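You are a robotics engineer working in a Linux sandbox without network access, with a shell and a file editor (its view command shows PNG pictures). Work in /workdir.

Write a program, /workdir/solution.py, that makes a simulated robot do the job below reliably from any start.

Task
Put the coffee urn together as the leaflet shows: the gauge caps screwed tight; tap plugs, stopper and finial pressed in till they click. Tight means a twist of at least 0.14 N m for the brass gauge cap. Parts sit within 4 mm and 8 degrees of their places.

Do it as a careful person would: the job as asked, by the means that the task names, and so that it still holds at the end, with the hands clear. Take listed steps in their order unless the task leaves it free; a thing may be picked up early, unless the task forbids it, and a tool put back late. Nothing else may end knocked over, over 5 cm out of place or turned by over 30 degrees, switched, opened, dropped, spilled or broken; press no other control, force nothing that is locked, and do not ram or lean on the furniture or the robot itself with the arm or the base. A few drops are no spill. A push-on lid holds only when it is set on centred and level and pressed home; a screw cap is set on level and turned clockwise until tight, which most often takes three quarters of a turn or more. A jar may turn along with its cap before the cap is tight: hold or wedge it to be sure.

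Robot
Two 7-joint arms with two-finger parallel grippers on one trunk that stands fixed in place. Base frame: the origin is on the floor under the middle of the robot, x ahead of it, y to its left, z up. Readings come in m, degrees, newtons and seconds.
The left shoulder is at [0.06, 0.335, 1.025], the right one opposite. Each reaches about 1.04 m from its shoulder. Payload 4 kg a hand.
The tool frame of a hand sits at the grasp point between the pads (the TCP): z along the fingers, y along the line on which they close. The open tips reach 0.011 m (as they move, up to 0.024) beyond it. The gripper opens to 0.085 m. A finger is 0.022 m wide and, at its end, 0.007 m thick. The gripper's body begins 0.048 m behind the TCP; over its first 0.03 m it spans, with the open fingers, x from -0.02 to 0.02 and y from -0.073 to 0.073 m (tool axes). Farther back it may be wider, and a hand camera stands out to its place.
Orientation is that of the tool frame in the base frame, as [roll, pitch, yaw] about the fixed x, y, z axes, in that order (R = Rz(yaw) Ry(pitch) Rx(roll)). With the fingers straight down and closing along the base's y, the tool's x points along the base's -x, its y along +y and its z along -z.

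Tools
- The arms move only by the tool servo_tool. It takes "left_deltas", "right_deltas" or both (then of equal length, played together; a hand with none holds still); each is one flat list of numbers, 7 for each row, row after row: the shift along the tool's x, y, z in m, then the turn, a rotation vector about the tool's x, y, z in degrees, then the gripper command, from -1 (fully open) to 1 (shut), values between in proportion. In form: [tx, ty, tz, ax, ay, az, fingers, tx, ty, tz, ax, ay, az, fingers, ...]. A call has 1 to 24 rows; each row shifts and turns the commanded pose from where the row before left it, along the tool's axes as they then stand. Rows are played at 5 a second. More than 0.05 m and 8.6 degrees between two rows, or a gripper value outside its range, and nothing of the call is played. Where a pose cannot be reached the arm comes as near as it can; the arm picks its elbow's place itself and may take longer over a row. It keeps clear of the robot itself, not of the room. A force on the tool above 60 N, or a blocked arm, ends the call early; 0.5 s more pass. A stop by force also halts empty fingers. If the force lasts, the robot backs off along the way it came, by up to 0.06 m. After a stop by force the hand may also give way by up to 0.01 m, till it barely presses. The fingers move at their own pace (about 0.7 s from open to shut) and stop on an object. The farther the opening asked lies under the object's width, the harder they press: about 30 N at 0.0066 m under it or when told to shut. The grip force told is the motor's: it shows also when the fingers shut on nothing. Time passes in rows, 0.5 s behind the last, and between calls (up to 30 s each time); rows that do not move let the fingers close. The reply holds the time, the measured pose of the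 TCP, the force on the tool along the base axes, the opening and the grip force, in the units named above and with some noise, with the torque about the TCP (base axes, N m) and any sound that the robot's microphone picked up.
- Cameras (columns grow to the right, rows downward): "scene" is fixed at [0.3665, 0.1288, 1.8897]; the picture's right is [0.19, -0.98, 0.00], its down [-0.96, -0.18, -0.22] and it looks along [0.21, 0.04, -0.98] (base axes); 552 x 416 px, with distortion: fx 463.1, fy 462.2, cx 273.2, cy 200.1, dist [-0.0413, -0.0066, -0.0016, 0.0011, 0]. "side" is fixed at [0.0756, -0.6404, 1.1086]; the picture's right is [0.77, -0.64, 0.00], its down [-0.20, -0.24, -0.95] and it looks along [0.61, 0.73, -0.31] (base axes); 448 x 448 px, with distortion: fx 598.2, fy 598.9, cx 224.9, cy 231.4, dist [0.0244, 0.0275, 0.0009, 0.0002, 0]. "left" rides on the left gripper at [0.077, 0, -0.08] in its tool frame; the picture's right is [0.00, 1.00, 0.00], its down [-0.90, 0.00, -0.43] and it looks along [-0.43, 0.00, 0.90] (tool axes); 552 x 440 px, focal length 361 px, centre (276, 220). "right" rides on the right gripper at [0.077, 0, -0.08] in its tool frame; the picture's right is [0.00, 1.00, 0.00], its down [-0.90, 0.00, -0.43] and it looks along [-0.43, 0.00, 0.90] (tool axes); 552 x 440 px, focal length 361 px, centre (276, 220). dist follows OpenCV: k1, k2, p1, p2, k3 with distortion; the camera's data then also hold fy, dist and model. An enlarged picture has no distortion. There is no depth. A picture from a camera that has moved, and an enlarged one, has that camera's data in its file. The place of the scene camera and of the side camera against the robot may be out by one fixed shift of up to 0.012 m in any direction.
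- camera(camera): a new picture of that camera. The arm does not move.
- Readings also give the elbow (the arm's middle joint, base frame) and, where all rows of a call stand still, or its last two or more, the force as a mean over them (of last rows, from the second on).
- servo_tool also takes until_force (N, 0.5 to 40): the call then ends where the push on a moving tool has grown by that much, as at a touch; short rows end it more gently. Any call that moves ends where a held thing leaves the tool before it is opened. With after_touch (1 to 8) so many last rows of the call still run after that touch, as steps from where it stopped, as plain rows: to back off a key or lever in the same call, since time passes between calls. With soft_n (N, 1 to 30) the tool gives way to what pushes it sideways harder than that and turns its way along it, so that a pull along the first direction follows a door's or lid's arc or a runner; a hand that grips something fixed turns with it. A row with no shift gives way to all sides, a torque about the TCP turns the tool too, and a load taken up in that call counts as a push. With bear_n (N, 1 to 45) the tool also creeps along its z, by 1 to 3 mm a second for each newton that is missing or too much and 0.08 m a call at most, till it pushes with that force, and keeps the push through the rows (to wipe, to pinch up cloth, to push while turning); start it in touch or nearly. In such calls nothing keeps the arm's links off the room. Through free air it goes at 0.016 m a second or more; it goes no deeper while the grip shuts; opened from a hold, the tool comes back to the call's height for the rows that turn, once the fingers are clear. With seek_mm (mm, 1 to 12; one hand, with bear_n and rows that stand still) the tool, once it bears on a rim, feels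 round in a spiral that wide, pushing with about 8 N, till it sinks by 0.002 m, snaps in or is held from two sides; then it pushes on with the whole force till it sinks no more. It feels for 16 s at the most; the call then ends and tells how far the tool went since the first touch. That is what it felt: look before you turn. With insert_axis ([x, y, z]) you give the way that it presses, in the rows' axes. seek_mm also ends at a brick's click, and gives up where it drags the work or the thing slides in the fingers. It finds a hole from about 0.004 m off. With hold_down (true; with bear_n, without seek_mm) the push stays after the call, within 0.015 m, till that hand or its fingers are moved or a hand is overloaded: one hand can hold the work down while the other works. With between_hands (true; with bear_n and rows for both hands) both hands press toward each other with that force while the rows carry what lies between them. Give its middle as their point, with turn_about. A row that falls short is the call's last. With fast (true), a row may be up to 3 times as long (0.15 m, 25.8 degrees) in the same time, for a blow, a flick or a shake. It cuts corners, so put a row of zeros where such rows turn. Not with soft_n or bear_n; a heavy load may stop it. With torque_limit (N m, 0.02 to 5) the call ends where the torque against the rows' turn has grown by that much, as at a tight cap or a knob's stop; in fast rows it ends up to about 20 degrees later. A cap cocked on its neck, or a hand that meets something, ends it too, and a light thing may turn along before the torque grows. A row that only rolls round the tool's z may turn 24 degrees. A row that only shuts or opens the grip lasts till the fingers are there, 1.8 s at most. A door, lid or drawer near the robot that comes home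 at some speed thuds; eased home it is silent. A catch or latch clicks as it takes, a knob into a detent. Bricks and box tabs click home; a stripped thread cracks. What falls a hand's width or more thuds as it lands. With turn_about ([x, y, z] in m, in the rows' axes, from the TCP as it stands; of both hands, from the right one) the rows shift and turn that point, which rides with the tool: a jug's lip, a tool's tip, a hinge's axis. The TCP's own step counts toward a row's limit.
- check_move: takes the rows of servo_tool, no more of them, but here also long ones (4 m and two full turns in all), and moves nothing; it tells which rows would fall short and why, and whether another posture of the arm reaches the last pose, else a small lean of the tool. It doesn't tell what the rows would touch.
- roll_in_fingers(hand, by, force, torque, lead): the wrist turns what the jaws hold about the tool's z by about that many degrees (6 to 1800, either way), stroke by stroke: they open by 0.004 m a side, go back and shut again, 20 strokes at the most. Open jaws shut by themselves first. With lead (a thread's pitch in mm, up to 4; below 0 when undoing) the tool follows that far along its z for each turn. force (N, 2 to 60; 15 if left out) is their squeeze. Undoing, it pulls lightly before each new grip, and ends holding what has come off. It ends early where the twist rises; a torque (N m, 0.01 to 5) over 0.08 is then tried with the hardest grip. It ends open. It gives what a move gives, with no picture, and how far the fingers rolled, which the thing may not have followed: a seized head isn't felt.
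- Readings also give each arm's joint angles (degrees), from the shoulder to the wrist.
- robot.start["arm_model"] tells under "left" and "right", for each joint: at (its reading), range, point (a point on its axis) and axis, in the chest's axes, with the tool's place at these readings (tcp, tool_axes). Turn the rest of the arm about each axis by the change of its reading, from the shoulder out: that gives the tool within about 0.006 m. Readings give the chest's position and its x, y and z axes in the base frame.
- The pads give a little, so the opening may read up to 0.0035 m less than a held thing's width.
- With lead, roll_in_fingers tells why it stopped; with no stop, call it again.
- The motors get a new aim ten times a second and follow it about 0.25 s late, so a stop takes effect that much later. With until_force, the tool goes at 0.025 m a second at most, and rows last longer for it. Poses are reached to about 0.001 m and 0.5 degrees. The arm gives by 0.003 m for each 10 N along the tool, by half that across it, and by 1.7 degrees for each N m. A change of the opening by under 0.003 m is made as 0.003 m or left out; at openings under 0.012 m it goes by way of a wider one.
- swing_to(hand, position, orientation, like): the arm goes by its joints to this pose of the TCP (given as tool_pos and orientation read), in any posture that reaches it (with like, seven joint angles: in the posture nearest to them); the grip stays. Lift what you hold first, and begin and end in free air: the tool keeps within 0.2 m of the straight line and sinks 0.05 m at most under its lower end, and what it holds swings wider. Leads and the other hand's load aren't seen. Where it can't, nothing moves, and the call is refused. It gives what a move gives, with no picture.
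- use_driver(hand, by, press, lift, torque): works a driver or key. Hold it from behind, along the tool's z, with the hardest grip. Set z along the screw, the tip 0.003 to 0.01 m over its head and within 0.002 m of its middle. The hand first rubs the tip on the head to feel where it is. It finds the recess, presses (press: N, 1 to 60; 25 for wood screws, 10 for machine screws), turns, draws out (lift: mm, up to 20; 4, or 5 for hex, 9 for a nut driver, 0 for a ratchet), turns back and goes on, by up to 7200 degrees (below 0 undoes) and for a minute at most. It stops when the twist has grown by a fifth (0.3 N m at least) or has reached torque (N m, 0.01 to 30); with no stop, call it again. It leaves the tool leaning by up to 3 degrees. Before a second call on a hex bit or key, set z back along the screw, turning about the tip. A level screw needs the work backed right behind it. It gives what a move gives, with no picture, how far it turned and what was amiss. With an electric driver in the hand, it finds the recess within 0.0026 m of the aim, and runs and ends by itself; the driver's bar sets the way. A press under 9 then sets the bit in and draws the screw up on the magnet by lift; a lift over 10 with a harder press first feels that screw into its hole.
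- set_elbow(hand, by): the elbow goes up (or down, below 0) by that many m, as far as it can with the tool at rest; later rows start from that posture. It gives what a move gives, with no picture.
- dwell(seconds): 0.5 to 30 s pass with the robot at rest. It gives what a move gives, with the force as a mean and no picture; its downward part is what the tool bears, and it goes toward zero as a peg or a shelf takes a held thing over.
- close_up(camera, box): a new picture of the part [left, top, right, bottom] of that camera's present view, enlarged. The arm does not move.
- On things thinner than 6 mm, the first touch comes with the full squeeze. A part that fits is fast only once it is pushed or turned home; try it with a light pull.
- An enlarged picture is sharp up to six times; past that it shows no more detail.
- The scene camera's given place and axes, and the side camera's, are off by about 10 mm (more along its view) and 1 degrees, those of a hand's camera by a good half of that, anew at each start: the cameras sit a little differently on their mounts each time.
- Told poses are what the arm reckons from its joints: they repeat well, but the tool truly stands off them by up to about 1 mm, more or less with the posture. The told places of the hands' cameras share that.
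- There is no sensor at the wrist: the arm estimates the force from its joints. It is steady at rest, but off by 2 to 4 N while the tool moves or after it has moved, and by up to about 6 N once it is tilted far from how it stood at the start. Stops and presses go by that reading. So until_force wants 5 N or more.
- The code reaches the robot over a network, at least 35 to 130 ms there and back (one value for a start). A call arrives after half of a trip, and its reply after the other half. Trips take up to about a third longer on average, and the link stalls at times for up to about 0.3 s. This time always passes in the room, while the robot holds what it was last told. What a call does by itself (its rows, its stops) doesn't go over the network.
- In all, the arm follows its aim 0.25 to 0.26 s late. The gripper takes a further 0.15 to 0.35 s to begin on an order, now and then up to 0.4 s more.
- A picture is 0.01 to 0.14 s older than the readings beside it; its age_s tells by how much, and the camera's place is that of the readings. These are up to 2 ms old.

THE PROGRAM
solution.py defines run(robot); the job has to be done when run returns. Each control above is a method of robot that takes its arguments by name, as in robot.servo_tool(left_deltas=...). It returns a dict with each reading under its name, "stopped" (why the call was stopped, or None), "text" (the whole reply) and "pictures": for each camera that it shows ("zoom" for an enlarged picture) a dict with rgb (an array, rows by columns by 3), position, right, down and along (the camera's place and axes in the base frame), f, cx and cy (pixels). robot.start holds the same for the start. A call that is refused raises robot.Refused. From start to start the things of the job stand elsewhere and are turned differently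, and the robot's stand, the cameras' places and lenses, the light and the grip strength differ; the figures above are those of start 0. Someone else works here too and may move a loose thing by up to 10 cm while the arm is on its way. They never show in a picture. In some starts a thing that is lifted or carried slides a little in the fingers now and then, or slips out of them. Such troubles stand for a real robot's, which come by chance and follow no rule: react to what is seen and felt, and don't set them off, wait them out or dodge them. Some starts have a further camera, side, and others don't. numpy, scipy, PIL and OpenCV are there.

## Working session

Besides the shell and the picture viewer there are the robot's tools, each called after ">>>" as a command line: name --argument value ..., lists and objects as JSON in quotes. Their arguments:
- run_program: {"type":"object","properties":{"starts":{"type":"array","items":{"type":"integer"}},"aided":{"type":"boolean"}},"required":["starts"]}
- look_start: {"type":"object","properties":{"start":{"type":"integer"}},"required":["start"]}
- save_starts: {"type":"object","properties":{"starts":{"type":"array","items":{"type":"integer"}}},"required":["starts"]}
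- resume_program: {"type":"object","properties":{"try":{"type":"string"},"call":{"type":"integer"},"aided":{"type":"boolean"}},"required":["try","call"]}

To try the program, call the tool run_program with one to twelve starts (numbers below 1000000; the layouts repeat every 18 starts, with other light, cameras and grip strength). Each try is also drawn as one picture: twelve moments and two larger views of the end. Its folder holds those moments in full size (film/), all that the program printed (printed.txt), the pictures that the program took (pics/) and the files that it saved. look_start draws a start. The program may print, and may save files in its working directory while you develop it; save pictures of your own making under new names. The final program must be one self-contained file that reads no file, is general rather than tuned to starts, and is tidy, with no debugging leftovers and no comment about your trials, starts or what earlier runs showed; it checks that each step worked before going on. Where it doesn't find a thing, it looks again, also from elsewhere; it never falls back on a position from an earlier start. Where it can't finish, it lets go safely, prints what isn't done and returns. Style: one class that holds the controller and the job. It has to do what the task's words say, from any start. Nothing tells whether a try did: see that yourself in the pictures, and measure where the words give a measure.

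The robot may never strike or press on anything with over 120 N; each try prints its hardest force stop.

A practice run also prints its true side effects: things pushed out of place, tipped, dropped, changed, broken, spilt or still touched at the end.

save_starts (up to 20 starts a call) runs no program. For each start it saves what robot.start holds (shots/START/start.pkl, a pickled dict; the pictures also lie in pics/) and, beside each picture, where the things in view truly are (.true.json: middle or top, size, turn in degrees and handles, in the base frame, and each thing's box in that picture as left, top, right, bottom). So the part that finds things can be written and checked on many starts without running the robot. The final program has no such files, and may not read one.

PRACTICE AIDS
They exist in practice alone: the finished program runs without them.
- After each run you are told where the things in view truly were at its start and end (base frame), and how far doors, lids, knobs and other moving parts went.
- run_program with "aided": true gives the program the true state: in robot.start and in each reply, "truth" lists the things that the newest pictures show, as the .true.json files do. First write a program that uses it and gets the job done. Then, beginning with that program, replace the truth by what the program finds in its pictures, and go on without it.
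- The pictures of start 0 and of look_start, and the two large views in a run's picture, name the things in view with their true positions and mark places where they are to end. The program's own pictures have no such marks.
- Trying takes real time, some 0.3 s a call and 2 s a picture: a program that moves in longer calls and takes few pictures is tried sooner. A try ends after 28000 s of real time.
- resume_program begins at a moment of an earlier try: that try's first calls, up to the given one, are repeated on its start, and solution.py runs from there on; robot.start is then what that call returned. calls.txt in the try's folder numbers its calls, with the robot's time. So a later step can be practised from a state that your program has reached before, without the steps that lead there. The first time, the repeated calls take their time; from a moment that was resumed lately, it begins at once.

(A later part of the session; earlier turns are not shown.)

```bash
cd /workdir && cat src/d_robot.py
```

```text
class UrnBuilder:
    """Drives both arms and puts the coffee urn together."""

    def __init__(self, robot):
        self.robot = robot
        self.state = robot.start
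        self.fingers = {hand: 85.0 for hand in SIDES}
        self.mounts = {hand: inverse(self.tool(hand)) @ self.told_camera(robot.start['pictures'][hand])
                       for hand in SIDES}
        self.aims = {hand: None for hand in SIDES}
        self.whites = {}
        self.table = TABLE.z
        self.things = []
        self.last_seen = dict.fromkeys(SHAPES, MIDDLE)
        self.fallen = set()
        self.held = None
        self.clicked = False
        self.awkward = []

    # ------------------------------------------------------------ arms

    def call(self, control, **arguments):
        """Uses one of the robot's controls and takes in its readings."""
        try:
            reply = getattr(self.robot, control)(**arguments)
        except self.robot.Refused as refusal:
            raise RuntimeError(f'{control} was refused: {refusal}') from refusal
        if 'left_tool_pos' in reply:
            self.state = reply
        self.clicked |= 'snap' in reply['text']
        return reply

    def tool(self, hand):
        axes = Rotation.from_euler('xyz', self.state[f'{hand}_orientation'], degrees=True).as_matrix()
        return pose_of(1000 * np.array(self.state[f'{hand}_tool_pos']), axes)

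    def width(self, hand):
        return 1000 * self.state[f'{hand}_width']

    def grips_something(self, hand):
        """Whether the fingers bear on a thing that keeps them from the opening asked."""
        if self.fingers[hand] == 0:
            return self.width(hand) > 1.2
        return self.state[f'{hand}_gripper_force'] > 1.2

    def origin(self, hand):
        """Where the next rows begin: at the tool, or at its last aim if something holds it back from there."""
        return self.tool(hand) if self.aims[hand] is None else self.aims[hand]

    def rows(self, hand, poses):
        """One row of servo_tool for each pose."""
        rows = []
        for start, end in zip([self.origin(hand), *poses], poses):
            step = inverse(start) @ end
            turn = Rotation.from_matrix(step[:3, :3]).as_rotvec(degrees=True)
            rows.append([*step[:3, 3] / 1000, *turn, np.clip(1 - self.fingers[hand] / 42.5, -1, 1)])
        return np.array(rows)

    def move(self, hand, *goals, step=35.0, **options):
        """Goes straight from goal to goal, with a short rest at each; gives the last reply."""
        poses = []
        for start, goal in zip([self.origin(hand), *goals], goals):
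            poses += between(start, goal, step) + [goal]
        rows = self.rows(hand, poses)
        for first in range(0, len(rows), 24):
            reply = self.call('servo_tool', **{f'{hand}_deltas': rows[first:first + 24].ravel().tolist()}, **options)
            if reply['stopped']:
                break
        played = not reply['stopped'] and 'out of reach' not in reply['text']
        held_back = 'until_force' in options and gap_between(self.tool(hand), goals[-1])[0] > 2.2
        self.aims[hand] = goals[-1] if played and held_back else None
        self.trace(hand, goals[-1], reply)  #DEV
        return reply

    def go(self, hand, *goals, **options):
        """A move through free air that has to arrive."""
        reply = self.move(hand, *goals, **options)
        if not reply['stopped'] and gap_between(self.tool(hand), goals[-1])[0] > 3:
            self.call('dwell', seconds=1.0)
            self.aims[hand] = None
        distance, angle = gap_between(self.tool(hand), goals[-1])
        if reply['stopped'] or distance > 6 or angle > 3:
            raise RuntimeError(f'the {hand} hand did not get where it should: {reply["stopped"] or "out of reach"}')

    def ease_off(self, hand):
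        """Takes the aim back to the height at which something holds the tool."""
        aim = self.aims[hand]
        if aim is not None:
            self.move(hand, shifted(aim, UP * (self.tool(hand) - aim)[2, 3]), step=8)

    def feel_for_hole(self, hand):
        """Bears down lightly and feels round in a spiral till the tool sinks."""
        self.aims[hand] = None
        rows = self.rows(hand, [self.tool(hand)] * 2)
        reply = self.call('servo_tool', **{f'{hand}_deltas': rows.ravel().tolist()}, bear_n=9, seek_mm=3,
                          insert_axis=(-UP @ self.tool(hand)[:3, :3]).tolist())
        self.trace(hand, None, reply, 'bear')  #DEV
        return reply

    def set_fingers(self, hand, width):
        self.fingers[hand] = width
        row = self.rows(hand, [self.tool(hand)])[0]
        reply = self.call('servo_tool', **{f'{hand}_deltas': [0.0] * 6 + [float(row[6])]})
        self.trace(hand, None, reply)  #DEV
        return reply

    def swing(self, hand, pose, like=EASY_POSTURE):
        angles = Rotation.from_matrix(pose[:3, :3]).as_euler('xyz', degrees=True)
        self.call('swing_to', hand=hand, position=(pose[:3, 3] / 1000).tolist(), orientation=angles.tolist(), like=like)
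        self.aims[hand] = None
        self.trace(hand, pose, self.state, 'swing')  #DEV

    def overhead(self, hand, pose):
        """The pose raised above everything on the table."""
        return self.within_reach(hand, shifted(pose, UP * max(FREE_HEIGHT - pose[2, 3], 0)))

    def within_reach(self, hand, pose):
        """The pose, drawn in level toward the shoulder as far as the arm's length asks."""
        wrist = apply(pose, (0, 0, -310)) - SHOULDERS[hand]
        room = np.sqrt(max(705 ** 2 - wrist[2] ** 2, 1)) / np.hypot(*wrist[:2])
        return shifted(pose, wrist * (1, 1, 0) * min(room - 1, 0))

    def park(self, hand):
        """Takes the hand out of the way and unwinds its arm."""
        if self.tool(hand)[2, 3] < FREE_HEIGHT - 15:
            self.move(hand, self.overhead(hand, self.tool(hand)))
        self.swing(hand, pose_of((470, 70 + 340 * SIDES[hand], FREE_HEIGHT), hand_axes(0, 25)))

    # ------------------------------------------------------------ keeping clear

    def obstacles(self, *without):
        return [LEAFLET_STAND] + [(SHAPES[thing.kind], thing.pose) for thing in self.things
                                  if not any(thing is other for other in (*without, self.held))]

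    def gaps(self, points, poses, obstacles, within):
        """Distances from points that ride with the tool through these poses to each solid near them."""
        points = np.vstack([apply(pose, points) for pose in poses])
        heights = points[:, 2].copy()
        over_table = heights.min() - self.table - 0.5
        gaps = [within if over_table > 0 else over_table]
        for form, pose in obstacles:
            low = points[heights < apply(pose, form.corners)[:, 2].max() + within]
            gaps += gaps_to(form, apply(inverse(pose), low), within)
        return np.array(gaps)

    def strain(self, hand, poses):
        """A cost for poses near the ends of the arm's reach, turned far from its line, or like some that failed."""
        cost = 0.0
        for pose in poses:
            wrist, tcp = apply(pose, [(0, 0, -310), (0, 0, 0)]) - SHOULDERS[hand]
            span, facing = np.linalg.norm(wrist), np.cross(pose[:3, 1], -UP)
            aside = np.degrees(np.arctan2(np.cross(tcp, facing)[2], tcp[:2] @ facing[:2]))
            if not (275 if self.held else 285) < span < 712 or abs(aside) > 160:
                return np.inf
            cost = max(cost, (aside / 35) ** 2 + max(span - 660, 350 - span, 0) / 12)
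        failures = [gap_between(poses[-1], pose) for other, pose in self.awkward if other == hand]
        return cost + 15 * sum(distance < 80 and angle < 20 for distance, angle in failures)

    def relief(self):
        """For each 5 mm square of the floor, the height above which a hand or its load passes safely."""
        unseen = [skin_of(kind)[:, 2].max() for kind in SURE if self.missing(kind)]
        heights = np.full((400, 400), self.table + max([30.0, *unseen]))
        for thing in self.things:
            if thing is not self.held:
                points = apply(thing.pose, skin_of(thing.kind))
                np.maximum.at(heights, squares(points), points[:, 2])
        return cv2.dilate(heights, cv2.getStructuringElement(cv2.MORPH_ELLIPSE, (9, 9))) + 20

    def low_way(self, start, goal, points):
        """Poses that lead round the things in the way to a goal near the table, if there is room for that."""
        drop = start[2, 3] - goal[2, 3]
        if not 0 < drop < 40 or any(self.missing(kind) for kind in SURE):
            return None
        level = shifted(goal, UP * min(drop, 16))
        for share in (0.25, 0.5, 0.75, 1):
            corner = shifted(level, (start - goal)[:3, 3] * (0, share, 0))
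            if self.gaps(points, between(start, corner, 12) + between(corner, level, 12), self.obstacles(), 12).min() > 11:
                return [corner, level, goal]
        return None

    def way_to(self, hand, goal):
        """Poses that lead to the goal over the things in the way; a load stays as low as they allow."""
        start, points = self.tool(hand), hand_skin(round(max(self.width(hand), self.fingers[hand])))
        stations, relief = [start, *between(start, goal, 30, 12)], self.relief()
        lowest = np.array([pose[2, 3] for pose in stations])
        if self.held:
            points = np.r_[points, apply(self.held.in_hand, skin_of(self.held.kind))]
            lowest[1:-1] = lowest.min()
            if way := self.low_way(start, goal, points):
                return way
        for _ in range(2):
            clouds = [apply(pose, points) - UP * pose[2, 3] for pose in stations]
            needs = np.pad([(relief[squares(cloud)] - cloud[:, 2]).max() for cloud in clouds], 1)
            heights = np.max([needs[:-2], needs[1:-1], needs[2:], lowest], axis=0)
            heights = np.minimum(np.maximum.accumulate(heights), np.maximum.accumulate(heights[::-1])[::-1])
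            stations = [self.within_reach(hand, shifted(pose, UP * (height - pose[2, 3])))
                        for pose, height in zip(stations, heights)]
        places = np.array([pose[:3, 3] for pose in (start, *stations, goal)])
        bends = np.linalg.norm(np.diff(places, 2, axis=0), axis=1) > 4
        steps = np.linalg.norm(places[1:-1, None] - places[[0, -1]], axis=2).min(1) > 2
        return list(itertools.compress(stations, bends & steps)) + [goal]

    def travel(self, hand, goal):
        """Brings the hand to the goal, in another posture of the arm if the present one does not get there."""
        other = 'left' if hand == 'right' else 'right'
        if (self.tool(other)[1, 3] - 70) * SIDES[other] < 300 or self.tool(other)[2, 3] < FREE_HEIGHT - 50:
            self.park(other)
        self.awkward.append((hand, goal))
        for attempt in range(3):
            if attempt == 1:
                self.park(hand)
            if attempt == 2:
                self.swing(hand, self.overhead(hand, goal))
            goals = self.way_to(hand, goal)
            if self.can_follow(hand, goals):
                self.awkward.pop()
                return self.go(hand, *goals)
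        raise RuntimeError(f'the {hand} arm cannot reach its goal')

    def can_follow(self, hand, goals):
        reply = self.call('check_move', **{f'{hand}_deltas': self.rows(hand, goals).ravel().tolist()})
        if 'every row' not in reply['text']: self.note('check', reply['text'])  #DEV
        return 'every row is in reach' in reply['text']

    # ------------------------------------------------------------ looking

    @staticmethod
    def told_camera(picture):
        left, _, right = np.linalg.svd(np.array([picture['right'], picture['down'], picture['along']]).T)
        return pose_of(1000 * np.array(picture['position']), left @ right)

    def look(self, hand, box=None):
        """A picture of the hand's camera, or of a box of its view, ready for fitting shapes."""
        if box is None:
            picture = self.call('camera', camera=hand)['pictures'][hand]
        else:
            picture = self.call('close_up', camera=hand, box=box)['pictures']['zoom']
        rgb = np.asarray(picture['rgb'])
        if hand not in self.whites:
            values = rgb.reshape(-1, 3).astype(np.float32)
            light = values.mean(1)
            plain = (np.ptp(values, axis=1) < 0.3 * light) & (light > np.percentile(light, 40))
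            self.whites[hand] = np.median(values[plain], 0)
        view = SimpleNamespace(hand=hand, f=picture['f'], centre=np.array([picture['cx'], picture['cy']]),
                               tool=self.tool(hand), mount=self.mounts[hand],
                               gripper=gripper_shape(self.width(hand))[0], **developed(rgb, self.whites[hand]))
        self.keep(view)  #DEV
        return view

    def look_closer(self, view, points):
        """An enlarged picture of the part of the view in which these points lie."""
        places = pixels(view, np.eye(4), points)
        size = np.array(view.rgb.shape[1::-1])
        half = size / 2 * np.clip(((np.ptp(places, axis=0) + 24) / size).max(), 0.25, 1)
        middle = np.clip((places.min(0) + places.max(0)) / 2, half, size - half)
        return self.look(view.hand, [int(edge) for edge in (*middle - half, *middle + half)])

    def look_from(self, hand, pose):
        self.fingers[hand] = self.fingers[hand] if self.held else 85.0
        self.travel(hand, pose)
        return self.look(hand)

    def stance(self, hand, eye, heading, tilt):
        """The tool's pose that puts the camera at the eye point."""
        axes = hand_axes(heading, tilt)
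        return self.within_reach(hand, pose_of(eye - axes @ self.mounts[hand][:3, 3], axes))

    def viewpoints(self, hand):
        return [self.stance(hand, (x, MIDDLE + y * SIDES[hand], self.table + z), heading * SIDES[hand], tilt)
                for x, y, z, heading, tilt in VIEWPOINTS]

    def overview(self, hand, number=0):
        """A picture of the hand's half of the table; each number is another viewpoint."""
        return self.look_from(hand, self.viewpoints(hand)[number])

    def view_of_urn(self, hand, aside=15, tilt=40, beside=0):
        """A near picture of the urn, from so many degrees off the arm's line to it, and aimed so far beside it."""
        middle = apply(self.one_of('urn').pose, (-50, beside, 150))
        heading = np.degrees(np.arctan2(*(middle - SHOULDERS[hand])[1::-1])) + aside * SIDES[hand]
        eye = middle - 270 * hand_axes(heading, tilt) @ self.mounts[hand][:3, 2]
        return self.look_from(hand, self.stance(hand, eye, heading, tilt))

    def calibrate_camera(self, hand):
        """Finds how the camera sits on its mount, first by the fingers, then by the urn seen from four places."""
        view = self.overview(hand, 1)
        self.mounts[hand] = view.mount = inverse(find_fingers([view], self.width(hand))) @ view.tool @ view.mount
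        if self.one_of('urn') is None:
< truncated lines 290-297 >
...(views, [fit[0] for fit in urns], fingers)
            self.note('calibrated', hand, [fit[1] for fit in urns], error, urn.pose[:3, 3], yaw_of(urn.pose))  #DEV
            for each in views:
                each.mount = self.mounts[hand]
        self.table = urn.pose[2, 3]
        if error > 0.8:
            raise RuntimeError(f'the {hand} camera does not see the urn clearly')

    def one_of(self, kind):
        return next((thing for thing in self.things if thing.kind == kind), None)

    def find_urn(self, view):
        """The urn's pose, wherever it stands in the view."""
        anchors = [upright(x, y, self.table, yaw) for x in range(600, 861, 65) for y in range(-85, 306, 65)
                   for yaw in range(-40, 41, 8)]
        urn = self.one_of('urn') or SimpleNamespace(kind='urn')
        fits = [self.settle(view, urn, shifted(pose, UP * depth), 8)
                for _, pose in scan(view, URN, anchors, grid((33, 33, 0), 5), 5)[:4] for depth in (-6, 0, 6)]
        pose, quality = max(fits, key=lambda fit: fit[1])
        self.note('urn', pose[:3, 3], quality)  #DEV
        if quality < 0.3:
            raise RuntimeError('the urn is not to be seen')
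        return pose

    def in_front_of(self, view, thing):
        """All that may hide a thing in the view."""
        load = [(SHAPES[self.held.kind], view.tool @ self.held.in_hand)] if self.held else []
        return self.obstacles(thing) + load

    def settle(self, view, thing, pose, reach, pivot=None, by_colour=True):
        """The pose of a thing at rest that lies within reach of a guess, and how well the picture bears it out."""
        bearing, others = pose_of(rotation=pose[:3, :3]), self.in_front_of(view, thing)
        form = warped(SHAPES[thing.kind], bearing)
        if not by_colour:
            form = altered(form, spots=form.spots[:0])
        if thing.kind == 'urn':
            turn, middle, spreads = 0.4 * reach * (reach > 3), (-50, 0, 170), [2, 2, 1, 0.3, 0.3, 0.5]
        else:
            turn, middle = min(reach * swing_of(thing.kind, pose), 12), middle_of(thing.kind)
            spreads = [2, 2, 0.4, 0, 0, turn]
        pivot = apply(bearing, middle if pivot is None else pivot)
        level = home_in(view, form, pose_of(pose[:3, 3]), (reach, reach, 0), max(reach / 5, 0.8), (0, 0, turn),
                        others, pivot)
        level = refine([view], form, level, spreads, others, pivot)
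        quality = likeness(view, form, level, others)
        self.mark(view, SHAPES[thing.kind], level @ bearing, others, quality)  #DEV
        return level @ bearing, quality

    def follow(self, view, thing, reach):
        """A loose thing's pose near where it was, and its likeness; zero if it fits better farther off."""
        pose, quality = self.settle(view, thing, thing.pose, reach)
        if quality < 1.4 * SURE[thing.kind] and thing.kind in (*WIDE, 'rack'):
            for _, far in scan(view, SHAPES[thing.kind], [pose], grid((100, 100, 0), 3), 3, self.obstacles(thing)):
                if gap_between(far, pose)[0] > 5 and self.settle(view, thing, far, 4)[1] > quality + 0.08:
                    return pose, 0.0
        return pose, quality

    def rack_places(self, kind):
        rack = self.one_of('rack')
        return [rack.pose @ upright(0, y, RACK_FEET[kind]) for y, owner in RACK_HOLES.items() if rack and owner == kind]

    def candidates(self, view, kind):
        """Likely poses of a loose thing that stands upright in its hole or on the table, the best first."""
        form = SHAPES[kind]
        if kind in RACK_FEET:
            shifts, others = grid((1, 1, 0), 1), self.obstacles()
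            found = [(tint(view, form, place, shifts, others).max(), place) for place in self.rack_places(kind)]
            return best_first(found)
        tiles = np.array([(x + 30, y + 30, self.table) for x in range(*TABLE.x, 60) for y in range(*TABLE.y, 60)])
        tiles = tiles[framed(view, pixels(view, np.eye(4), tiles), -25)]
        step, yaws = 4.5 if kind in (*WIDE, 'rack') else 2.5, np.arange(-90, 90, 6.5) if kind in OBLONG else [0]
        anchors = [upright(*tile, yaw) for tile in tiles for yaw in yaws]
        return scan(view, form, anchors, grid((32, 32, 0), step), step, peaks=2)

    def vacant(self, kind, pose):
        """Whether no known thing stands where a thing with this pose would."""
        points = apply(pose, skin_of(kind))
        others = [thing for thing in self.things if not (thing.kind == 'rack' and kind in RACK_FEET)]
        return all(np.hypot(*(thing.pose - pose)[:2, 3]) > 10
                   and min(gaps_to(SHAPES[thing.kind], apply(inverse(thing.pose), points), 1), default=1) > -1.4
                   for thing in others if thing is not self.held)

    def missing(self, kind):
        return COUNTS[kind] - sum(thing.kind == kind for thing in self.things)

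    def take_stock(self, view):
        """Forgets loose things that have left their places, and searches for the missing ones that have not fallen."""
        for thing in [thing for thing in self.things if not thing.seated and thing is not self.held]:
            if share_in_sight(view, SHAPES[thing.kind], thing.pose, self.obstacles(thing)) > 0.5:
                quality = self.follow(view, thing, 2)[1]
                if quality < 0.6 * SURE[thing.kind]:
                    quality = self.follow(self.look_closer(view, apply(thing.pose, skin_of(thing.kind))), thing, 3)[1]
                if quality < 0.6 * SURE[thing.kind]:
                    self.note('gone', thing.kind, quality)  #DEV
                    self.forget(thing)
        for kind in [kind for kind in SURE if self.missing(kind) and kind not in self.fallen]:
            tried = []
            for score, pose in self.candidates(view, kind):
                if not self.missing(kind) or len(tried) > 5 or score < 0.08:
                    break
                if all(gap_between(pose, other)[0] > 8 for other in tried) and self.vacant(kind, pose):
                    tried.append(pose)
                    self.confirm(view, kind, pose)

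    def confirm(self, view, kind, guess):
        """Enters a candidate among the known things if a closer look bears it out."""
        thing, reach = SimpleNamespace(kind=kind, seated=False), 1.6 if kind in RACK_FEET else 4.5
        pose, rough = self.settle(view, thing, guess, reach)
        if rough < 0.6 * SURE[kind] or share_in_sight(view, SHAPES[kind], pose, self.obstacles()) < 0.4:
            return
        close = self.look_closer(view, apply(pose, skin_of(kind)))
        thing.pose, quality = self.settle(close, thing, guess if kind in RACK_FEET else pose, reach)
        bars = [self.settle(close, SimpleNamespace(kind=rival), pose, reach)[1] + lead
                for rival, lead in RIVALS.get(kind, ())]
        self.note('confirm', kind, thing.pose[:3, 3], rough, quality, bars, self.true(kind, thing.pose))  #DEV
        if quality > max([SURE[kind], *bars]):
            self.things.append(thing)

    def clues(self, view, kind):
        """Points at which the view shows something unknown that may be a part of this kind, the clearest first."""
        colour, radius, eye = FALLEN_SHAPES[kind].colour, radius_of(kind), eye_of(view)
        floor = np.stack(np.meshgrid(np.arange(*TABLE.x, 3.0), np.arange(*TABLE.y, 3.0), self.table), -1)[:, :, 0]
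        signs = np.linalg.norm(edge_field(view, 4), axis=2) + 0.2 if colour == 'grey' else colour_mask(view, colour)
        cells = sample(signs, pixels(view, np.eye(4), floor)) > 0.5
        alike = [(form, pose) for form, pose in self.obstacles() if colour in ('grey', 'black', form.colour)
                 or (colour, form.colour) in (('brass', 'wood'), ('green', 'greenish'))]
        cells[cells] = ~screened(floor[cells], eye, [(view.gripper, view.tool), LEAFLET_STAND, *alike], 3)
        weights, points = cv2.GaussianBlur(cells.astype(np.float32), (0, 0), radius / 6) * cells, []
        while len(points) < 5 and weights.max() > 0.015:
            spot = floor.reshape(-1, 3)[weights.argmax()]
            weights[np.linalg.norm(floor - spot, axis=2) < radius + 15] = 0
            ray = np.linspace(spot, eye, 120)
            points.append(ray[min(screened(ray, eye, self.obstacles(), 0).sum() + int(min(radius, 25) / 5), 80)])
        return points

    def search_fallen(self, view, kind):
        """Searches for a part that may lie in any way: at the clues, where it seems to stand, and at its seat."""
        form, middle, radius = FALLEN_SHAPES[kind], middle_of(kind), radius_of(kind)
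        if kind == 'glass' and any(self.search_hole(view, place) for place in self.rack_places(kind)):
            return
        poses = [pose for _, pose in self.candidates(view, kind)[:8] if self.vacant(kind, pose)][:1]
        poses += [shifted(self.one_of(base).pose @ seat, UP * 10) for part, base, seat in LEAFLET if part == kind]
        taken = [apply(thing.pose, middle) for thing in self.things if thing.kind == kind]
        step, reach, leads = search_step(kind), min(radius + 3, 36), []
        for point in [apply(pose, middle) for pose in poses] + self.clues(view, kind):
            if (all(np.linalg.norm(point - other) > reach * 0.7 + 6 for other in taken)
                    and share_in_sight(view, form, pose_of(point - middle)) > 0.3):
                taken.append(point)
                region = point + grid((1, 1, 1), 1) * (radius + 10)
                close = self.look_closer(view, region)
                anchors = [pose_of(point - rotation @ middle, rotation) for rotation in orientations(kind)]
                guesses = scan(close, form, anchors, grid((reach, reach, 0), step), step)[:40]
                self.note('lead', kind, point, guesses and guesses[0][0], guesses and self.true(kind, guesses[0][1]))  #DEV
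                if guesses and guesses[0][0] > 0.1:
                    leads.append(SimpleNamespace(close=close, region=region, guesses=guesses))
        for lead in sorted(leads, key=lambda lead: -lead.guesses[0][0])[:3]:
            if self.examine(view, kind, lead):
                break

    def search_hole(self, view, place):
        """Searches for a glass that has dropped back into a hole of the rack and may lean there."""
        form, others = altered(SHAPES['glass'], colour='green'), self.obstacles()
        if not self.vacant('glass', place) or share_in_sight(view, form, place, others) < 0.4:
            return False
        close = self.look_closer(view, apply(place, [*circle(104, 35), (0, 0, 0)]))
        anchors = [nudged(place, np.r_[0, 0, 0, turn], UP * 10) for turn in grid((16, 16, 0), 1.5)]
        for score, pose in scan(close, form, anchors, grid((1, 1, 0), 1), 1.5, others)[:1]:
            self.note('hole', score, lean_of(pose), self.true('glass', pose))  #DEV
            if score > 0.09:
                self.things.append(SimpleNamespace(kind='glass', seated=False, pose=pose))
                return True
        return False

    def examine(self, view, kind, lead):
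        """Looks at a lead from a second viewpoint; enters the part among the known things if both views bear it out."""
        form, guess = FALLEN_SHAPES[kind], lead.guesses[0][1]

        def worth(stance):
            other = altered(view, tool=stance)
            rays = np.array([eye_of(view), eye_of(other)]) - guess[:3, 3]
            spread = np.linalg.norm(np.cross(*rays)) / np.linalg.norm(rays, axis=1).prod()
            return share_in_sight(other, form, guess, self.obstacles()) * min(spread, 0.4)

        def merit(fit):
            return plausibility(views, kind, fit, NO_SHIFT, 1, self.table)[0] + 0.15 * self.could_rest(kind, fit)

        second = self.look_from(view.hand, max(self.viewpoints(view.hand), key=worth))
        views = lead.close, self.look_closer(second, lead.region)
        pose = max(fit_freely(views, kind, lead.guesses, self.table), key=merit)
        qualities = [likeness(each, form, pose, self.obstacles()) for each in views]
        for each, quality in zip(views, qualities): self.mark(each, form, pose, self.obstacles(), quality)  #DEV
        pose = self.brought_to_rest(kind, pose, eye_of(view))
        self.note('examined', kind, apply(pose, middle_of(kind)), lean_of(pose), qualities, self.could_rest(kind, pose), self.true(kind, pose))  #DEV
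        sure = min(SURE[kind], SURE_FALLEN)
        found = np.mean(qualities) > sure and min(qualities) > 0.6 * sure and self.could_rest(kind, pose)
        if found:
            self.things.append(SimpleNamespace(kind=kind, seated=False, pose=pose))
        return found

    def brought_to_rest(self, kind, pose, eye):
        """A measured pose, set right where it is near a lean at which the part rests, or near its floor."""
        lean = min((0, *LEANS.get(kind, ())), key=lambda lean: abs(lean - lean_of(pose)))
        if abs(lean - lean_of(pose)) < 1 + np.degrees(1 / radius_of(kind)):
            axis = np.cross(UP, pose[:3, 2]) @ pose[:3, :3]
            turn = axis / (np.linalg.norm(axis) + 1e-9) * (lean - lean_of(pose))
            pose = nudged(pose, np.r_[0, 0, 0, turn], middle_of(kind))
        holes = [place for place in self.rack_places(kind) if gap_between(place, pose)[0] < 12 and lean_of(pose) < 20]
        height = apply(pose, skin_of(kind))[:, 2].min() - (holes[0][2, 3] if holes else self.table)
        sight = apply(pose, middle_of(kind)) - eye
        if -5 < height < 2.5 or holes and height < 2.5:
            return shifted(pose, -sight / sight[2] * height)
        for raised in (shifted(pose, sight / sight[2] * rise) for rise in np.arange(0, 4.1, 0.5)):
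            if self.gaps(skin_of(kind), [raised], self.obstacles(), 1).min() > -0.3:
                return raised
        return pose

    def could_rest(self, kind, pose):
        """Whether a part with this pose would touch the table or a known thing, and lie inside of neither."""
        points, middle = apply(pose, skin_of(kind)), apply(pose, middle_of(kind))
        gaps = [points[:, 2].min() - self.table]
        for thing in self.things:
            gap = min(gaps_to(SHAPES[thing.kind], apply(inverse(thing.pose), points), 6), default=6)
            if thing.kind == kind and np.linalg.norm(apply(thing.pose, middle_of(kind)) - middle) < 8:
                return False
            gaps.append(max(gap, 0) if thing.kind == 'rack' and kind in RACK_FEET and lean_of(pose) < 25 else gap)
        return -5 < min(gaps) < 6

    def carry_along(self, base, pose):
        """Enters a thing's new pose; what sits on the urn goes along with it."""
        change = pose @ inverse(base.pose)
        for thing in [thing for thing in self.things if thing.seated] if base.kind == 'urn' else [base]:
            thing.pose = change @ thing.pose

    def forget(self, thing, fallen=False):
        if fallen:
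            self.fallen.add(thing.kind)
        self.last_seen[thing.kind] = thing.pose[1, 3]
        self.things = [other for other in self.things if other is not thing]
```

```bash
cd /workdir && sed -n 286,300p src/d_robot.py; cat src/e_job.py
```

```text
        """Finds how the camera sits on its mount, first by the fingers, then by the urn seen from four places."""
        view = self.overview(hand, 1)
        self.mounts[hand] = view.mount = inverse(find_fingers([view], self.width(hand))) @ view.tool @ view.mount
        if self.one_of('urn') is None:
            self.things.append(SimpleNamespace(kind='urn', seated=True, pose=self.find_urn(view)))
        urn = self.one_of('urn')
        views = [self.view_of_urn(hand, *where) for where in ((-55, 35, 0), (0, 42, 70), (0, 42, -70), (50, 38, 0))]
        for depths in ((-6, -3, 0, 3, 6), (0,)):
            urns = [max((self.settle(view, urn, shifted(urn.pose, UP * depth), 5) for depth in depths),
                        key=lambda fit: fit[1]) for view in views]
            fingers = find_fingers([*views, view], self.width(hand))
            self.mounts[hand], urn.pose, error = calibrate(views, [fit[0] for fit in urns], fingers)
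            self.note('calibrated', hand, [fit[1] for fit in urns], error, urn.pose[:3, 3], yaw_of(urn.pose))  #DEV
            for each in views:
                each.mount = self.mounts[hand]

    # ------------------------------------------------------------ planning

    def cheapest(self, hand, part, grip, options, load=False):
        """The best of the options, once reach and room along each way from the part into free air are counted in."""
        for option in options:
            option.cost += self.strain(hand, option.way)
        best, obstacles, least = SimpleNamespace(cost=np.inf), self.obstacles(part), -2.5 if self.held else 0.3
        for option in sorted(options, key=lambda option: option.cost):
            if option.cost >= best.cost:
                break
            way, opened = option.way, hand_skin(round(option.opening))
            if self.gaps(opened, way[:1], obstacles, 1).min() < least:
                continue
            first, *later = [between(a, b, 12) for a, b in zip(way, way[1:])]
            later = sum(later, []) + [shifted(way[-1], UP * rise) for rise in range(30, 240, 30)]
            gaps = np.r_[self.gaps(hand_skin(round(grip.width)), way[:1], obstacles, 7),
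                         self.gaps(opened, way[:1] + first + later, obstacles, 7)]
            if gaps.min() < least:
                continue
            if load:
                carried = [shifted(pose, option.lift) @ inverse(grip.pose) for pose in first * option.slanted + later]
                if self.gaps(skin_of(part.kind), carried, obstacles, 1).min() < -1:
                    continue
            option.cost += (np.maximum(7 - gaps, 0) ** 2).sum() / 6
            best = min(best, option, key=lambda option: option.cost)
        return best

    def plan_pick(self, hand, part, grip, home=None):
        """The way from the grasp into free air, with the opening and the part's pose that go with it.

        An oblong part is taken so that it needs little turning to get the tool to its home pose.
        """
        how, wide, options = HANDLING[part.kind], part.kind in WIDE, []
        narrowest, obstacles = hand_skin(round(grip.width + how.spare[-1])), self.obstacles(part)
        for pose in spins(part.kind, part.pose):
            grasp = pose @ grip.pose
            askew = 0 if wide else abs(grasp[2, 1])
            if grasp[2, 2] > -0.4 or askew > 0.35 or self.gaps(narrowest, [grasp], obstacles, 1).min() < 0:
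                continue
            turn = gap_between(grasp, home)[1] if home is not None and part.kind in OBLONG else 0
            off, back = how.lift * (pose[:3, 2] if wide else UP), np.cross(grasp[:3, 1], UP)
            retreats = [(0, 0 * back), (3, 35 * back), (4, 70 * back)]
            if how.slide:
                retreats.append((9, self.way_out(part.kind)))
            routes = [(cost, off, off + UP * 15 + retreat, False) for cost, retreat in retreats]
            routes += [(10, -25 * grasp[:3, 2], -length * grasp[:3, 2], True) for length in (60, 110) if not wide]
            for (cost, near, far, slanted), (rank, spare) in itertools.product(routes, enumerate(how.spare)):
                options.append(SimpleNamespace(
                    cost=cost + 2 * rank + 40 * askew + turn / 25, pose=pose, opening=grip.width + spare,
                    way=[grasp, shifted(grasp, near), shifted(grasp, far)], lift=how.lift * UP - off, slanted=slanted))
        return self.cheapest(hand, part, grip, options, load=True)

    def plan_place(self, hand, part, grip, base, seat):
        """The way from the seat back into free air, with the opening and the seat as turned for this hand."""
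        how, options = HANDLING[part.kind], []
        for pose in spins(part.kind, seat):
            home = base.pose @ pose @ grip.pose
            way = [home, shifted(home, UP * (how.entry + 5))]
            way.append(shifted(way[-1], self.way_out(part.kind)))
            if home[2, 2] < 0.2:
                options.append(SimpleNamespace(cost=0, way=way, opening=grip.width + how.spare[-1], seat=pose))
        return self.cheapest(hand, part, grip, options)

    def plan_set_down(self, hand, part, grip):
        """The way up from the roomiest place on the hand's half of the table, with the part as upright as can be."""
        spots = np.array([(x, MIDDLE + y * SIDES[hand]) for x in range(560, 681, 20) for y in range(140, 381, 20)])
        taken = np.vstack([apply(thing.pose, skin_of(thing.kind)[::3]) for thing in self.things if thing is not part])
        room = np.linalg.norm(spots[:, None] - taken[:, :2], axis=2).min(1)
        spot = spots[np.argmax(np.minimum(room, 110) - 0.02 * np.linalg.norm(spots - spots.mean(0), axis=1))]
        options = []
        for (lean, rest), yaw in itertools.product(rests(part.kind), range(0, 360, 20)):
            down = upright(*spot, self.table, yaw) @ rest @ grip.pose
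            next_grasp = pose_of((*spot, self.table + 50), hand_axes(yaw, 90 - lean))
            if downward(down):
                cost = lean / 2 + (min(self.strain(hand, [next_grasp]), 40) if 0 < lean < 180 else 0)
                options.append(SimpleNamespace(cost=cost, way=[down, shifted(down, UP * 40)],
                                               opening=grip.width + HANDLING[part.kind].spare[-1]))
        return self.cheapest(hand, part, grip, options)

    def way_out(self, kind):
        """From just over a part's entry to where the way up is free."""
        slide = HANDLING[kind].slide
        return -slide * self.one_of('urn').pose[:3, 0] if slide else UP * 18

    def plan(self, kind, base, seat):
        """Which loose part to take, with which hand and how: for its seat, or else for a better place on the table."""
        for final in (True, False):
            plans = []
            for grip, part, hand in itertools.product(sorted(grips(kind, final), key=lambda grip: grip.cost),
                                                      self.loose(kind), SIDES):
                if grip.cost >= min((plan.cost for plan in plans), default=np.inf) or len(plans) > 11:
                    break
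                if (part.pose[1, 3] - MIDDLE) * SIDES[hand] < -120:
                    continue
                if final:
                    end = self.plan_place(hand, part, grip, base, seat)
                    plan = self.plan_pick(hand, part, grip, end.way[0]) if end.cost < np.inf else end
                else:
                    plan = self.plan_pick(hand, part, grip)
                    end = self.plan_set_down(hand, part, grip) if plan.cost < np.inf else plan
                cost = grip.cost + plan.cost + end.cost
                if cost < np.inf:
                    plans.append(altered(plan, cost=cost, hand=hand, part=part, grip=grip, final=final))
            if plans:
                return min(plans, key=lambda plan: plan.cost)
        for part in self.loose(kind):
            self.forget(part)
        raise RuntimeError(f'there is no room to take the {kind}')

    # ------------------------------------------------------------ taking a part

    def loose(self, kind):
        return [thing for thing in self.things if thing.kind == kind and not thing.seated]

    def find(self, kind, attempt):
        """Makes sure that a loose part of this kind is known and still there, looking from more places if need be."""
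        side = self.loose(kind)[0].pose[1, 3] if self.loose(kind) else self.last_seen[kind]
        hands = sorted(SIDES, key=lambda hand: -SIDES[hand] * (side - MIDDLE))
        numbers = np.roll(range(len(VIEWPOINTS)), -(attempt // 2))
        for some in (numbers[:2], numbers[2:]):
            for hand, number in itertools.product(hands, some):
                view = self.overview(hand, number)
                self.take_stock(view)
                if self.missing(kind) and (kind in self.fallen or not self.loose(kind)):
                    self.search_fallen(view, kind)
                if self.loose(kind):
                    return
        raise LookupError(f'the {kind} is nowhere to be seen')

    def pick(self, plan):
        """Takes a part as planned, after a last look at where it is."""
        hand, part, grip = plan.hand, plan.part, plan.grip
        self.note('pick', part.kind, hand, plan.cost, plan.opening, yaw_of(plan.pose), lean_of(grip.pose))  #DEV
        if lean_of(part.pose) > 10 or not plan.final: self.note('!', 'lean', lean_of(part.pose), 'final', plan.final, 'w', grip.width, 'world', 180 - lean_of(plan.way[0]))  #DEV
        self.fingers[hand] = plan.opening
        self.travel(hand, plan.way[-1])
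        view = self.look(hand)
        pose, quality = self.follow(view, part, 5)
        self.note('before', pose[:3, 3] - part.pose[:3, 3], quality, self.true(part.kind, pose))  #DEV
        if quality < 0.6 * SURE[part.kind]:
            part.pose, quality = self.follow(view, part, 16)
            if quality < 1.3 * SURE[part.kind]:
                self.forget(part)
            raise RuntimeError(f'the {part.kind} is not where it was')
        if part.kind == 'cap':
            reverse, rival = self.settle(view, part, flipped('cap', pose), 2)
            if rival > quality + 0.08:
                part.pose = reverse
                raise RuntimeError('the cap lies the other way round')
        way, part.pose = [pose @ inverse(part.pose) @ step for step in plan.way], pose
        self.go(hand, way[1], step=15)
        self.move(hand, way[0], step=10, until_force=8)
        grasp = self.tool(hand)
        if gap_between(grasp, way[0])[0] < 3:
            self.set_fingers(hand, grip.squeeze)
        if not (self.grips_something(hand) and (grip.squeeze or abs(self.width(hand) - grip.width + 0.3) < grip.slack)):
            self.set_fingers(hand, plan.opening)
            self.move(hand, *way[1:], step=12)
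            self.awkward.append((hand, way[-1]))
            self.forget(part, fallen=True)
            raise RuntimeError(f'the fingers did not get round the {part.kind}')
        part.in_hand = inverse(grasp) @ way[0] @ inverse(grip.pose)
        part.in_hand[1, 3] = inverse(grip.pose)[1, 3]
        part.hand, part.grip, part.final, self.held = hand, grip, plan.final, part
        lifted = [shifted(step, plan.lift) for step in way[1:]]
        if self.move(hand, *lifted, step=12)['stopped']:
            self.move(hand, lifted[-1], step=12, until_force=10)
        self.check_grip(self.look(hand))

    def check_grip(self, view):
        """Makes sure that the part is still in the fingers, and measures how it sits there."""
        part = self.held
        form, known = SHAPES[part.kind], view.tool @ part.in_hand
        if not self.grips_something(part.hand):
            part.pose, self.held = known, None
            self.forget(part, fallen=True)
            raise RuntimeError(f'the {part.kind} has slipped out of the fingers')
        if part.grip.squeeze:
            form = warped(form, np.diag([1, self.width(part.hand) / part.grip.width, 1, 1]))
        if part.final:
            pose, quality = fit_in_fingers(view, form, known, self.obstacles(), part.kind in WIDE)
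            self.mark(view, SHAPES[part.kind], pose, self.obstacles(), quality)  #DEV
            self.note('grip', quality, self.true(part.kind, pose))  #DEV
            if gap_between(known, pose)[0] > 2: self.note('slid', (inverse(known) @ pose)[:3, 3], gap_between(known, pose)[1])  #DEV
            if quality > 0.3:
                part.in_hand = inverse(view.tool) @ pose

    def set_down(self):
        """Sets the held part down on the table, to be searched for and taken anew."""
        part, hand = self.held, self.held.hand
        plan = self.plan_set_down(hand, part, altered(part.grip, pose=inverse(part.in_hand)))
        if plan.cost == np.inf:
            raise RuntimeError(f'there is no room to set the {part.kind} down')
        down, above = plan.way
        self.travel(hand, above)
        self.awkward.append((hand, above))
        self.move(hand, shifted(down, UP * 12), shifted(down, -UP), step=8, until_force=6)
        self.ease_off(hand)
        self.set_fingers(hand, plan.opening)
        part.pose, self.held = down @ part.in_hand, None
        self.note('!', 'set down', lean_of(part.pose), 180 - lean_of(down), self.true(part.kind, part.pose))  #DEV
        self.forget(part, fallen=True)
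        self.move(hand, above, step=12)

    # ------------------------------------------------------------ putting it in

    def remeasure(self, view, base, spot):
        """Measures anew, round a spot, the thing that a part goes on; tells whether it is still about there."""
        if share_in_sight(view, SHAPES[base.kind], base.pose, self.in_front_of(view, base)) < 0.22:
            return True
        pose, quality = self.settle(view, base, base.pose, 3, spot, by_colour=False)
        self.note('base', base.kind, apply(pose, spot) - apply(base.pose, spot), yaw_of(pose), quality)  #DEV
        if quality > 0.38:
            self.carry_along(base, pose)
        return quality > 0.38

    def check_base(self, view, base, seat):
        """Makes sure that the thing that a part goes on is still in its place."""
        if not self.remeasure(view, base, seat[:3, 3]):
            if base.kind != 'urn':
                self.forget(base, fallen=True)
            raise RuntimeError(f'the {base.kind} is not to be seen where it was')

    def place(self, base, seat):
        """Brings the held part into its seat on the base and lets it go."""
        part, hand, how = self.held, self.held.hand, HANDLING[self.held.kind]
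        plan = self.plan_place(hand, part, altered(part.grip, pose=inverse(part.in_hand)), base, seat)
        if plan.cost == np.inf:
            part.final = False
            raise RuntimeError(f'there is no room to put the {part.kind} in as it is held')

        def above(height, aside=(0, 0, 0)):
            home = base.pose @ plan.seat
            home = upright(*home[:3, 3] - how.short * base.pose[:3, 0], yaw_of(home))
            return shifted(home, UP * height + aside) @ inverse(part.in_hand)

        def look():
            view = self.look(hand)
            self.check_grip(view)
            self.check_base(view, base, plan.seat)

        self.note('place', plan.cost, yaw_of(plan.seat))  #DEV
        self.travel(hand, plan.way[-1])
        look()
        outside = self.way_out(part.kind) * (how.slide > 0)
        try:
            if how.slide:
                self.go(hand, above(how.entry + 6, outside), step=10)
            for aside in TRIES_ASIDE:
                self.go(hand, above(how.entry + 6, aside + 0.6 * outside), step=10, until_force=10)
                look()
                self.go(hand, above(how.entry + 4, aside), step=10, until_force=10)
                if (self.slip_on if how.squeeze else self.insert)(part, above(0, aside)):
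                    break
                self.move(hand, above(how.entry + 6, aside), step=10, until_force=10)
                self.aims[hand] = None
            else:
                part.final = False
                raise RuntimeError(f'the {part.kind} does not go into its seat')
            if how.short:
                self.move(hand, shifted(self.tool(hand), (how.short + 1.5) * base.pose[:3, 0]), step=2, until_force=6)
            self.set_fingers(hand, plan.opening)
            if how.squeeze and self.sticks(part, above(0)):
                part.final = False
                raise RuntimeError(f'the {part.kind} got stuck on the end of the glass')
        except RuntimeError:
            self.leave(hand, part.kind, above(how.entry + 6)[2, 3] - self.tool(hand)[2, 3])
            raise
        part.pose, part.seated, self.held = base.pose @ plan.seat, True, None
        self.leave(hand, part.kind)

    def slip_on(self, seal, home):
        """Lets the squeezed seal round out on the end of the glass and slides it down from there."""
        how = HANDLING[seal.kind]
        self.move(seal.hand, shifted(home, UP * (how.entry + 0.5)), step=2)
        self.set_fingers(seal.hand, how.width - 2.2)
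        self.move(seal.hand, shifted(home, UP * 0.5), step=1.5, until_force=25)
        self.ease_off(seal.hand)
        self.note('height', 0.0, self.true(seal.kind, self.tool(seal.hand) @ seal.in_hand))  #DEV
        return True

    def sticks(self, seal, home):
        """Feels whether a seal that was let go has stayed above its seat; if so, draws it off the glass."""
        hand, how = seal.hand, HANDLING[seal.kind]
        opening = self.fingers[hand]
        self.move(hand, shifted(home, UP * 10), step=4)
        self.set_fingers(hand, 14.5)
        stuck = self.grips_something(hand) and self.width(hand) > 14
        self.note('!' if stuck else 'free', self.width(hand), self.true(seal.kind, home @ seal.in_hand))  #DEV
        self.set_fingers(hand, opening)
        if stuck:
            self.move(hand, shifted(home, UP * 5.5), step=4, until_force=8)
            self.set_fingers(hand, 15.5)
            self.move(hand, shifted(home, UP * (how.entry + 4)), step=5)
            self.set_fingers(hand, how.squeeze - 1)
        return stuck

    def insert(self, part, home):
        """Lowers the tool from just over the part's guides to its home pose; tells whether the part went in."""
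        hand, how = part.hand, HANDLING[part.kind]

        def height():
            return self.tool(hand)[2, 3] - home[2, 3]

        self.clicked = False
        for _ in range(3):
            levels = [level for level in (how.entry - 8, 17) if 2 < level < min(how.entry, height()) - 5]
            for level in levels + [-1.5]:
                if self.move(hand, shifted(home, UP * level), step=8, until_force=8)['stopped']:
                    break
            self.note('height', height(), self.true(part.kind, self.tool(hand) @ part.in_hand))  #DEV
            before = height()
            if before < (7 if how.clicks else 3) or self.clicked or how.slide or part.kind == 'glass' and before > 85:
                break
            self.feel_for_hole(hand)
            if height() > before - 1.5:
                break
            home[:2, 3] = self.tool(hand)[:2, 3]
        # A part that has slid down or sagged in the fingers arrives early.
        arrived = height() < (3.5 if part.kind in WIDE and part.kind != 'tray' else min(how.entry - 1, 12))
        for force in (22, 36):
            if arrived and how.clicks and not self.clicked:
                self.move(hand, shifted(home, -UP * 28), step=4, until_force=force)
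        self.ease_off(hand)
        return self.clicked if how.clicks else arrived

    def leave(self, hand, kind, lift=24):
        """Draws the hand back from a part's seat."""
        lifted = shifted(self.tool(hand), UP * lift)
        self.move(hand, lifted, self.within_reach(hand, shifted(lifted, self.way_out(kind))), step=12)

    def inspect(self, hand, part):
        """The pose of a part near its seat as measured from two viewpoints, and how well they bear it out."""
        first = self.look(hand)
        if part.kind in WIDE:
            self.remeasure(first, self.one_of('urn'), UP * 198)
        pose, quality = self.settle(first, part, part.pose, 3)
        raised = shifted(self.tool(hand), UP * 15)
        self.move(hand, raised, shifted(raised, 110 * np.cross(raised[:3, 1], UP)))
        second = self.look(hand)
        pose, support = triangulate(first, second, SHAPES[part.kind], pose, np.arange(-3, 13), self.obstacles(part))
        self.mark(second, SHAPES[part.kind], pose, self.obstacles(part), support)  #DEV
        self.note('seated', part.kind, pose[:3, 3] - part.pose[:3, 3], quality, support, self.true(part.kind, pose, True))  #DEV
        return pose, min(quality, support)

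    def sits(self, part):
        """Whether a part that was let go shows in its seat."""
        urn, tray = self.one_of('urn'), self.one_of('tray')
        if part.kind == 'grid':
            return grid_sits(self.look(part.hand), tray.pose, part.pose, self.obstacles(part, tray))
        if part.kind == 'tray':
            view = self.view_of_urn(part.hand)
            self.remeasure(view, urn, (-150, 0, 4))
            pose, quality = self.settle(view, part, part.pose, 10)
            distance, angle = gap_between(pose, part.pose)
            self.note('seated', part.kind, (inverse(urn.pose) @ pose)[:3, 3], quality, self.true(part.kind, pose, True))  #DEV
            part.pose = pose
            return quality > SURE['tray'] and distance < 3.3 and angle < 4
        pose, quality = self.inspect(part.hand, part)
        part.pose[:2, 3] = pose[:2, 3]
        return quality > 0.15 and (part.kind not in WIDE or np.hypot(*(pose - urn.pose)[:2, 3]) < 3.2)

    def roll(self, hand, degrees):
        """Turns a cap on its thread; gives the degrees rolled and whether the twist rose to the torque."""
        reply = self.call('roll_in_fingers', hand=hand, by=degrees, force=20, torque=CAP_TORQUE,
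                          lead=np.sign(degrees) * CAP_PITCH)
        self.aims[hand] = None
        self.trace(hand, None, reply)  #DEV
        rolled = re.search(r'fingers rolled: -?([\d.]+)', reply['text'])
        return np.sign(degrees) * float(rolled[1] if rolled else 0), 'rose to the torque' in reply['text']

    def tighten(self, cap, attempt):
        """Screws a cap that rests on its neck down until the twist rises."""
        urn = self.one_of('urn')
        seat = min((upright(*at, 204 + tip_of(28)) for at in GAUGES),
                   key=lambda seat: gap_between(urn.pose @ seat, cap.pose)[0])

        def above(height):
            return pose_of(apply(urn.pose @ seat, UP * height), hand_axes(0, 0))

        hand = min(SIDES, key=lambda hand: self.strain(hand, [above(40)]))
        if attempt:
            self.check_urn(hand)
        self.fingers[hand] = 40
        self.travel(hand, above(40))
        self.check_base(self.look(hand), urn, inverse(urn.pose) @ cap.pose)
        try:
            self.go(hand, above(20), step=15)
            self.go(hand, above(0), step=10, until_force=8)
            for _ in range(3):
                rolled, tight = self.roll(hand, 1500)
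                cap.rolled += rolled
                if tight:
                    break
            if tight and cap.rolled < CAP_LEAST_TURN:
                self.roll(hand, -cap.rolled - 60)
                cap.rolled = 0
                raise RuntimeError('the cap sits cocked on its thread')
            if not tight:
                raise RuntimeError('the cap does not get tight')
        finally:
            self.set_fingers(hand, 42)
            self.leave(hand, 'cap')
        cap.pose = shifted(cap.pose, -UP * CAP_TRAVEL)

    # ------------------------------------------------------------ the job

    def check_urn(self, hand):
        """Looks whether the urn still stands where it did, and finds it anew if not."""
        urn, view = self.one_of('urn'), self.overview(hand, 1)
        if self.settle(view, urn, urn.pose, 2)[1] < 0.4:
            self.carry_along(urn, self.find_urn(view))

    @staticmethod
    def lies_in(part, seat):
        """Whether a round part that needs no pressing was found right in its seat."""
        plain = not HANDLING[part.kind].clicks and part.kind not in OBLONG
        return plain and gap_between(part.pose, seat)[0] < 2 and lean_of(part.pose) < 3

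    def put_in(self, kind, base_kind, seat, attempt):
        """One attempt at a step of the leaflet, going on from wherever the last one ended."""
        if self.missing(base_kind) or self.loose(base_kind):
            if self.held:
                self.set_down()
            self.persist(8, self.put_in, *next(step for step in LEAFLET if step[0] == base_kind))
        base = self.one_of(base_kind)
        if self.held is None:
            self.find(kind, attempt)
            for part in self.loose(kind):
                if self.lies_in(part, base.pose @ seat):
                    self.note('!', 'lies in its seat', self.true(kind, part.pose, True))  #DEV
                    part.seated = True
                    return part
            plan = self.plan(kind, base, seat)
            if kind in ('tray', 'pot'):  # The urn is out of sight while these go in.
                if attempt:
                    self.check_urn(plan.hand)
                self.check_base(self.view_of_urn(plan.hand), base, seat)
            self.pick(plan)
        else:
            self.check_grip(self.look(self.held.hand))
            if self.held.final:
                self.check_urn(self.held.hand)
        part = self.held
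        if not part.final:
            self.set_down()
            raise RuntimeError(f'the {kind} has to be taken anew')
        self.place(base, seat)
        try:
            if self.sits(part):
                return part
            raise RuntimeError(f'the {kind} does not sit as it should')
        except RuntimeError:
            self.forget(part, fallen=True)
            raise

    def persist(self, attempts, step, *arguments):
        """Does a step, and tries again where it fails; the step is told how many attempts went before."""
        for attempt in range(attempts):
            try:
                return step(*arguments, attempt)
            except RuntimeError as trouble:
                if attempt == attempts - 1:
                    raise
                print(f'Trying again: {trouble}.')

    def prepare(self, hand, _attempt):
        """Calibrates a hand's camera and finds the parts on its half of the table."""
        self.park(hand)
        self.calibrate_camera(hand)
        self.take_stock(self.overview(hand))

    def assemble(self, steps):
        """Works through the steps, striking off each one that is done."""
        self.park('right')
        for hand in SIDES:
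            self.persist(3, self.prepare, hand)
        for hand, number in itertools.product(reversed(SIDES), (2, 1)):
            if any(self.missing(kind) for kind in SURE):
                self.take_stock(self.overview(hand, number))
        while steps:
            self.awkward = []
            part = self.persist(20, self.put_in, *steps[0])
            if part.kind == 'cap':
                part.rolled = 0
                self.persist(3, self.tighten, part)
            steps.pop(0)

    def withdraw(self, hand, _attempt):
        """Sets down what the hand still holds and takes it clear."""
        if self.held and self.held.hand == hand and self.grips_something(hand):
            self.set_down()
        self.park(hand)

    def build(self):
        """Does the whole job, tells what is not done if it has to stop, and takes the hands clear."""
        steps = list(LEAFLET)
        try:
            self.assemble(steps)
            print('The coffee urn is put together.')
        except Exception as trouble:
            if not isinstance(trouble, (RuntimeError, LookupError)) or isinstance(trouble, (KeyError, IndexError)): print(traceback.format_exc())  #DEV
            print(f'Stopped: {trouble}. Not done: {", ".join(kind for kind, _, _ in steps)}.')
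        for hand in SIDES:
            try:
                self.persist(3, self.withdraw, hand)
            except RuntimeError as trouble:
                print(f'The {hand} hand is not clear: {trouble}.')


def run(robot):
    UrnBuilder(robot).build()
```

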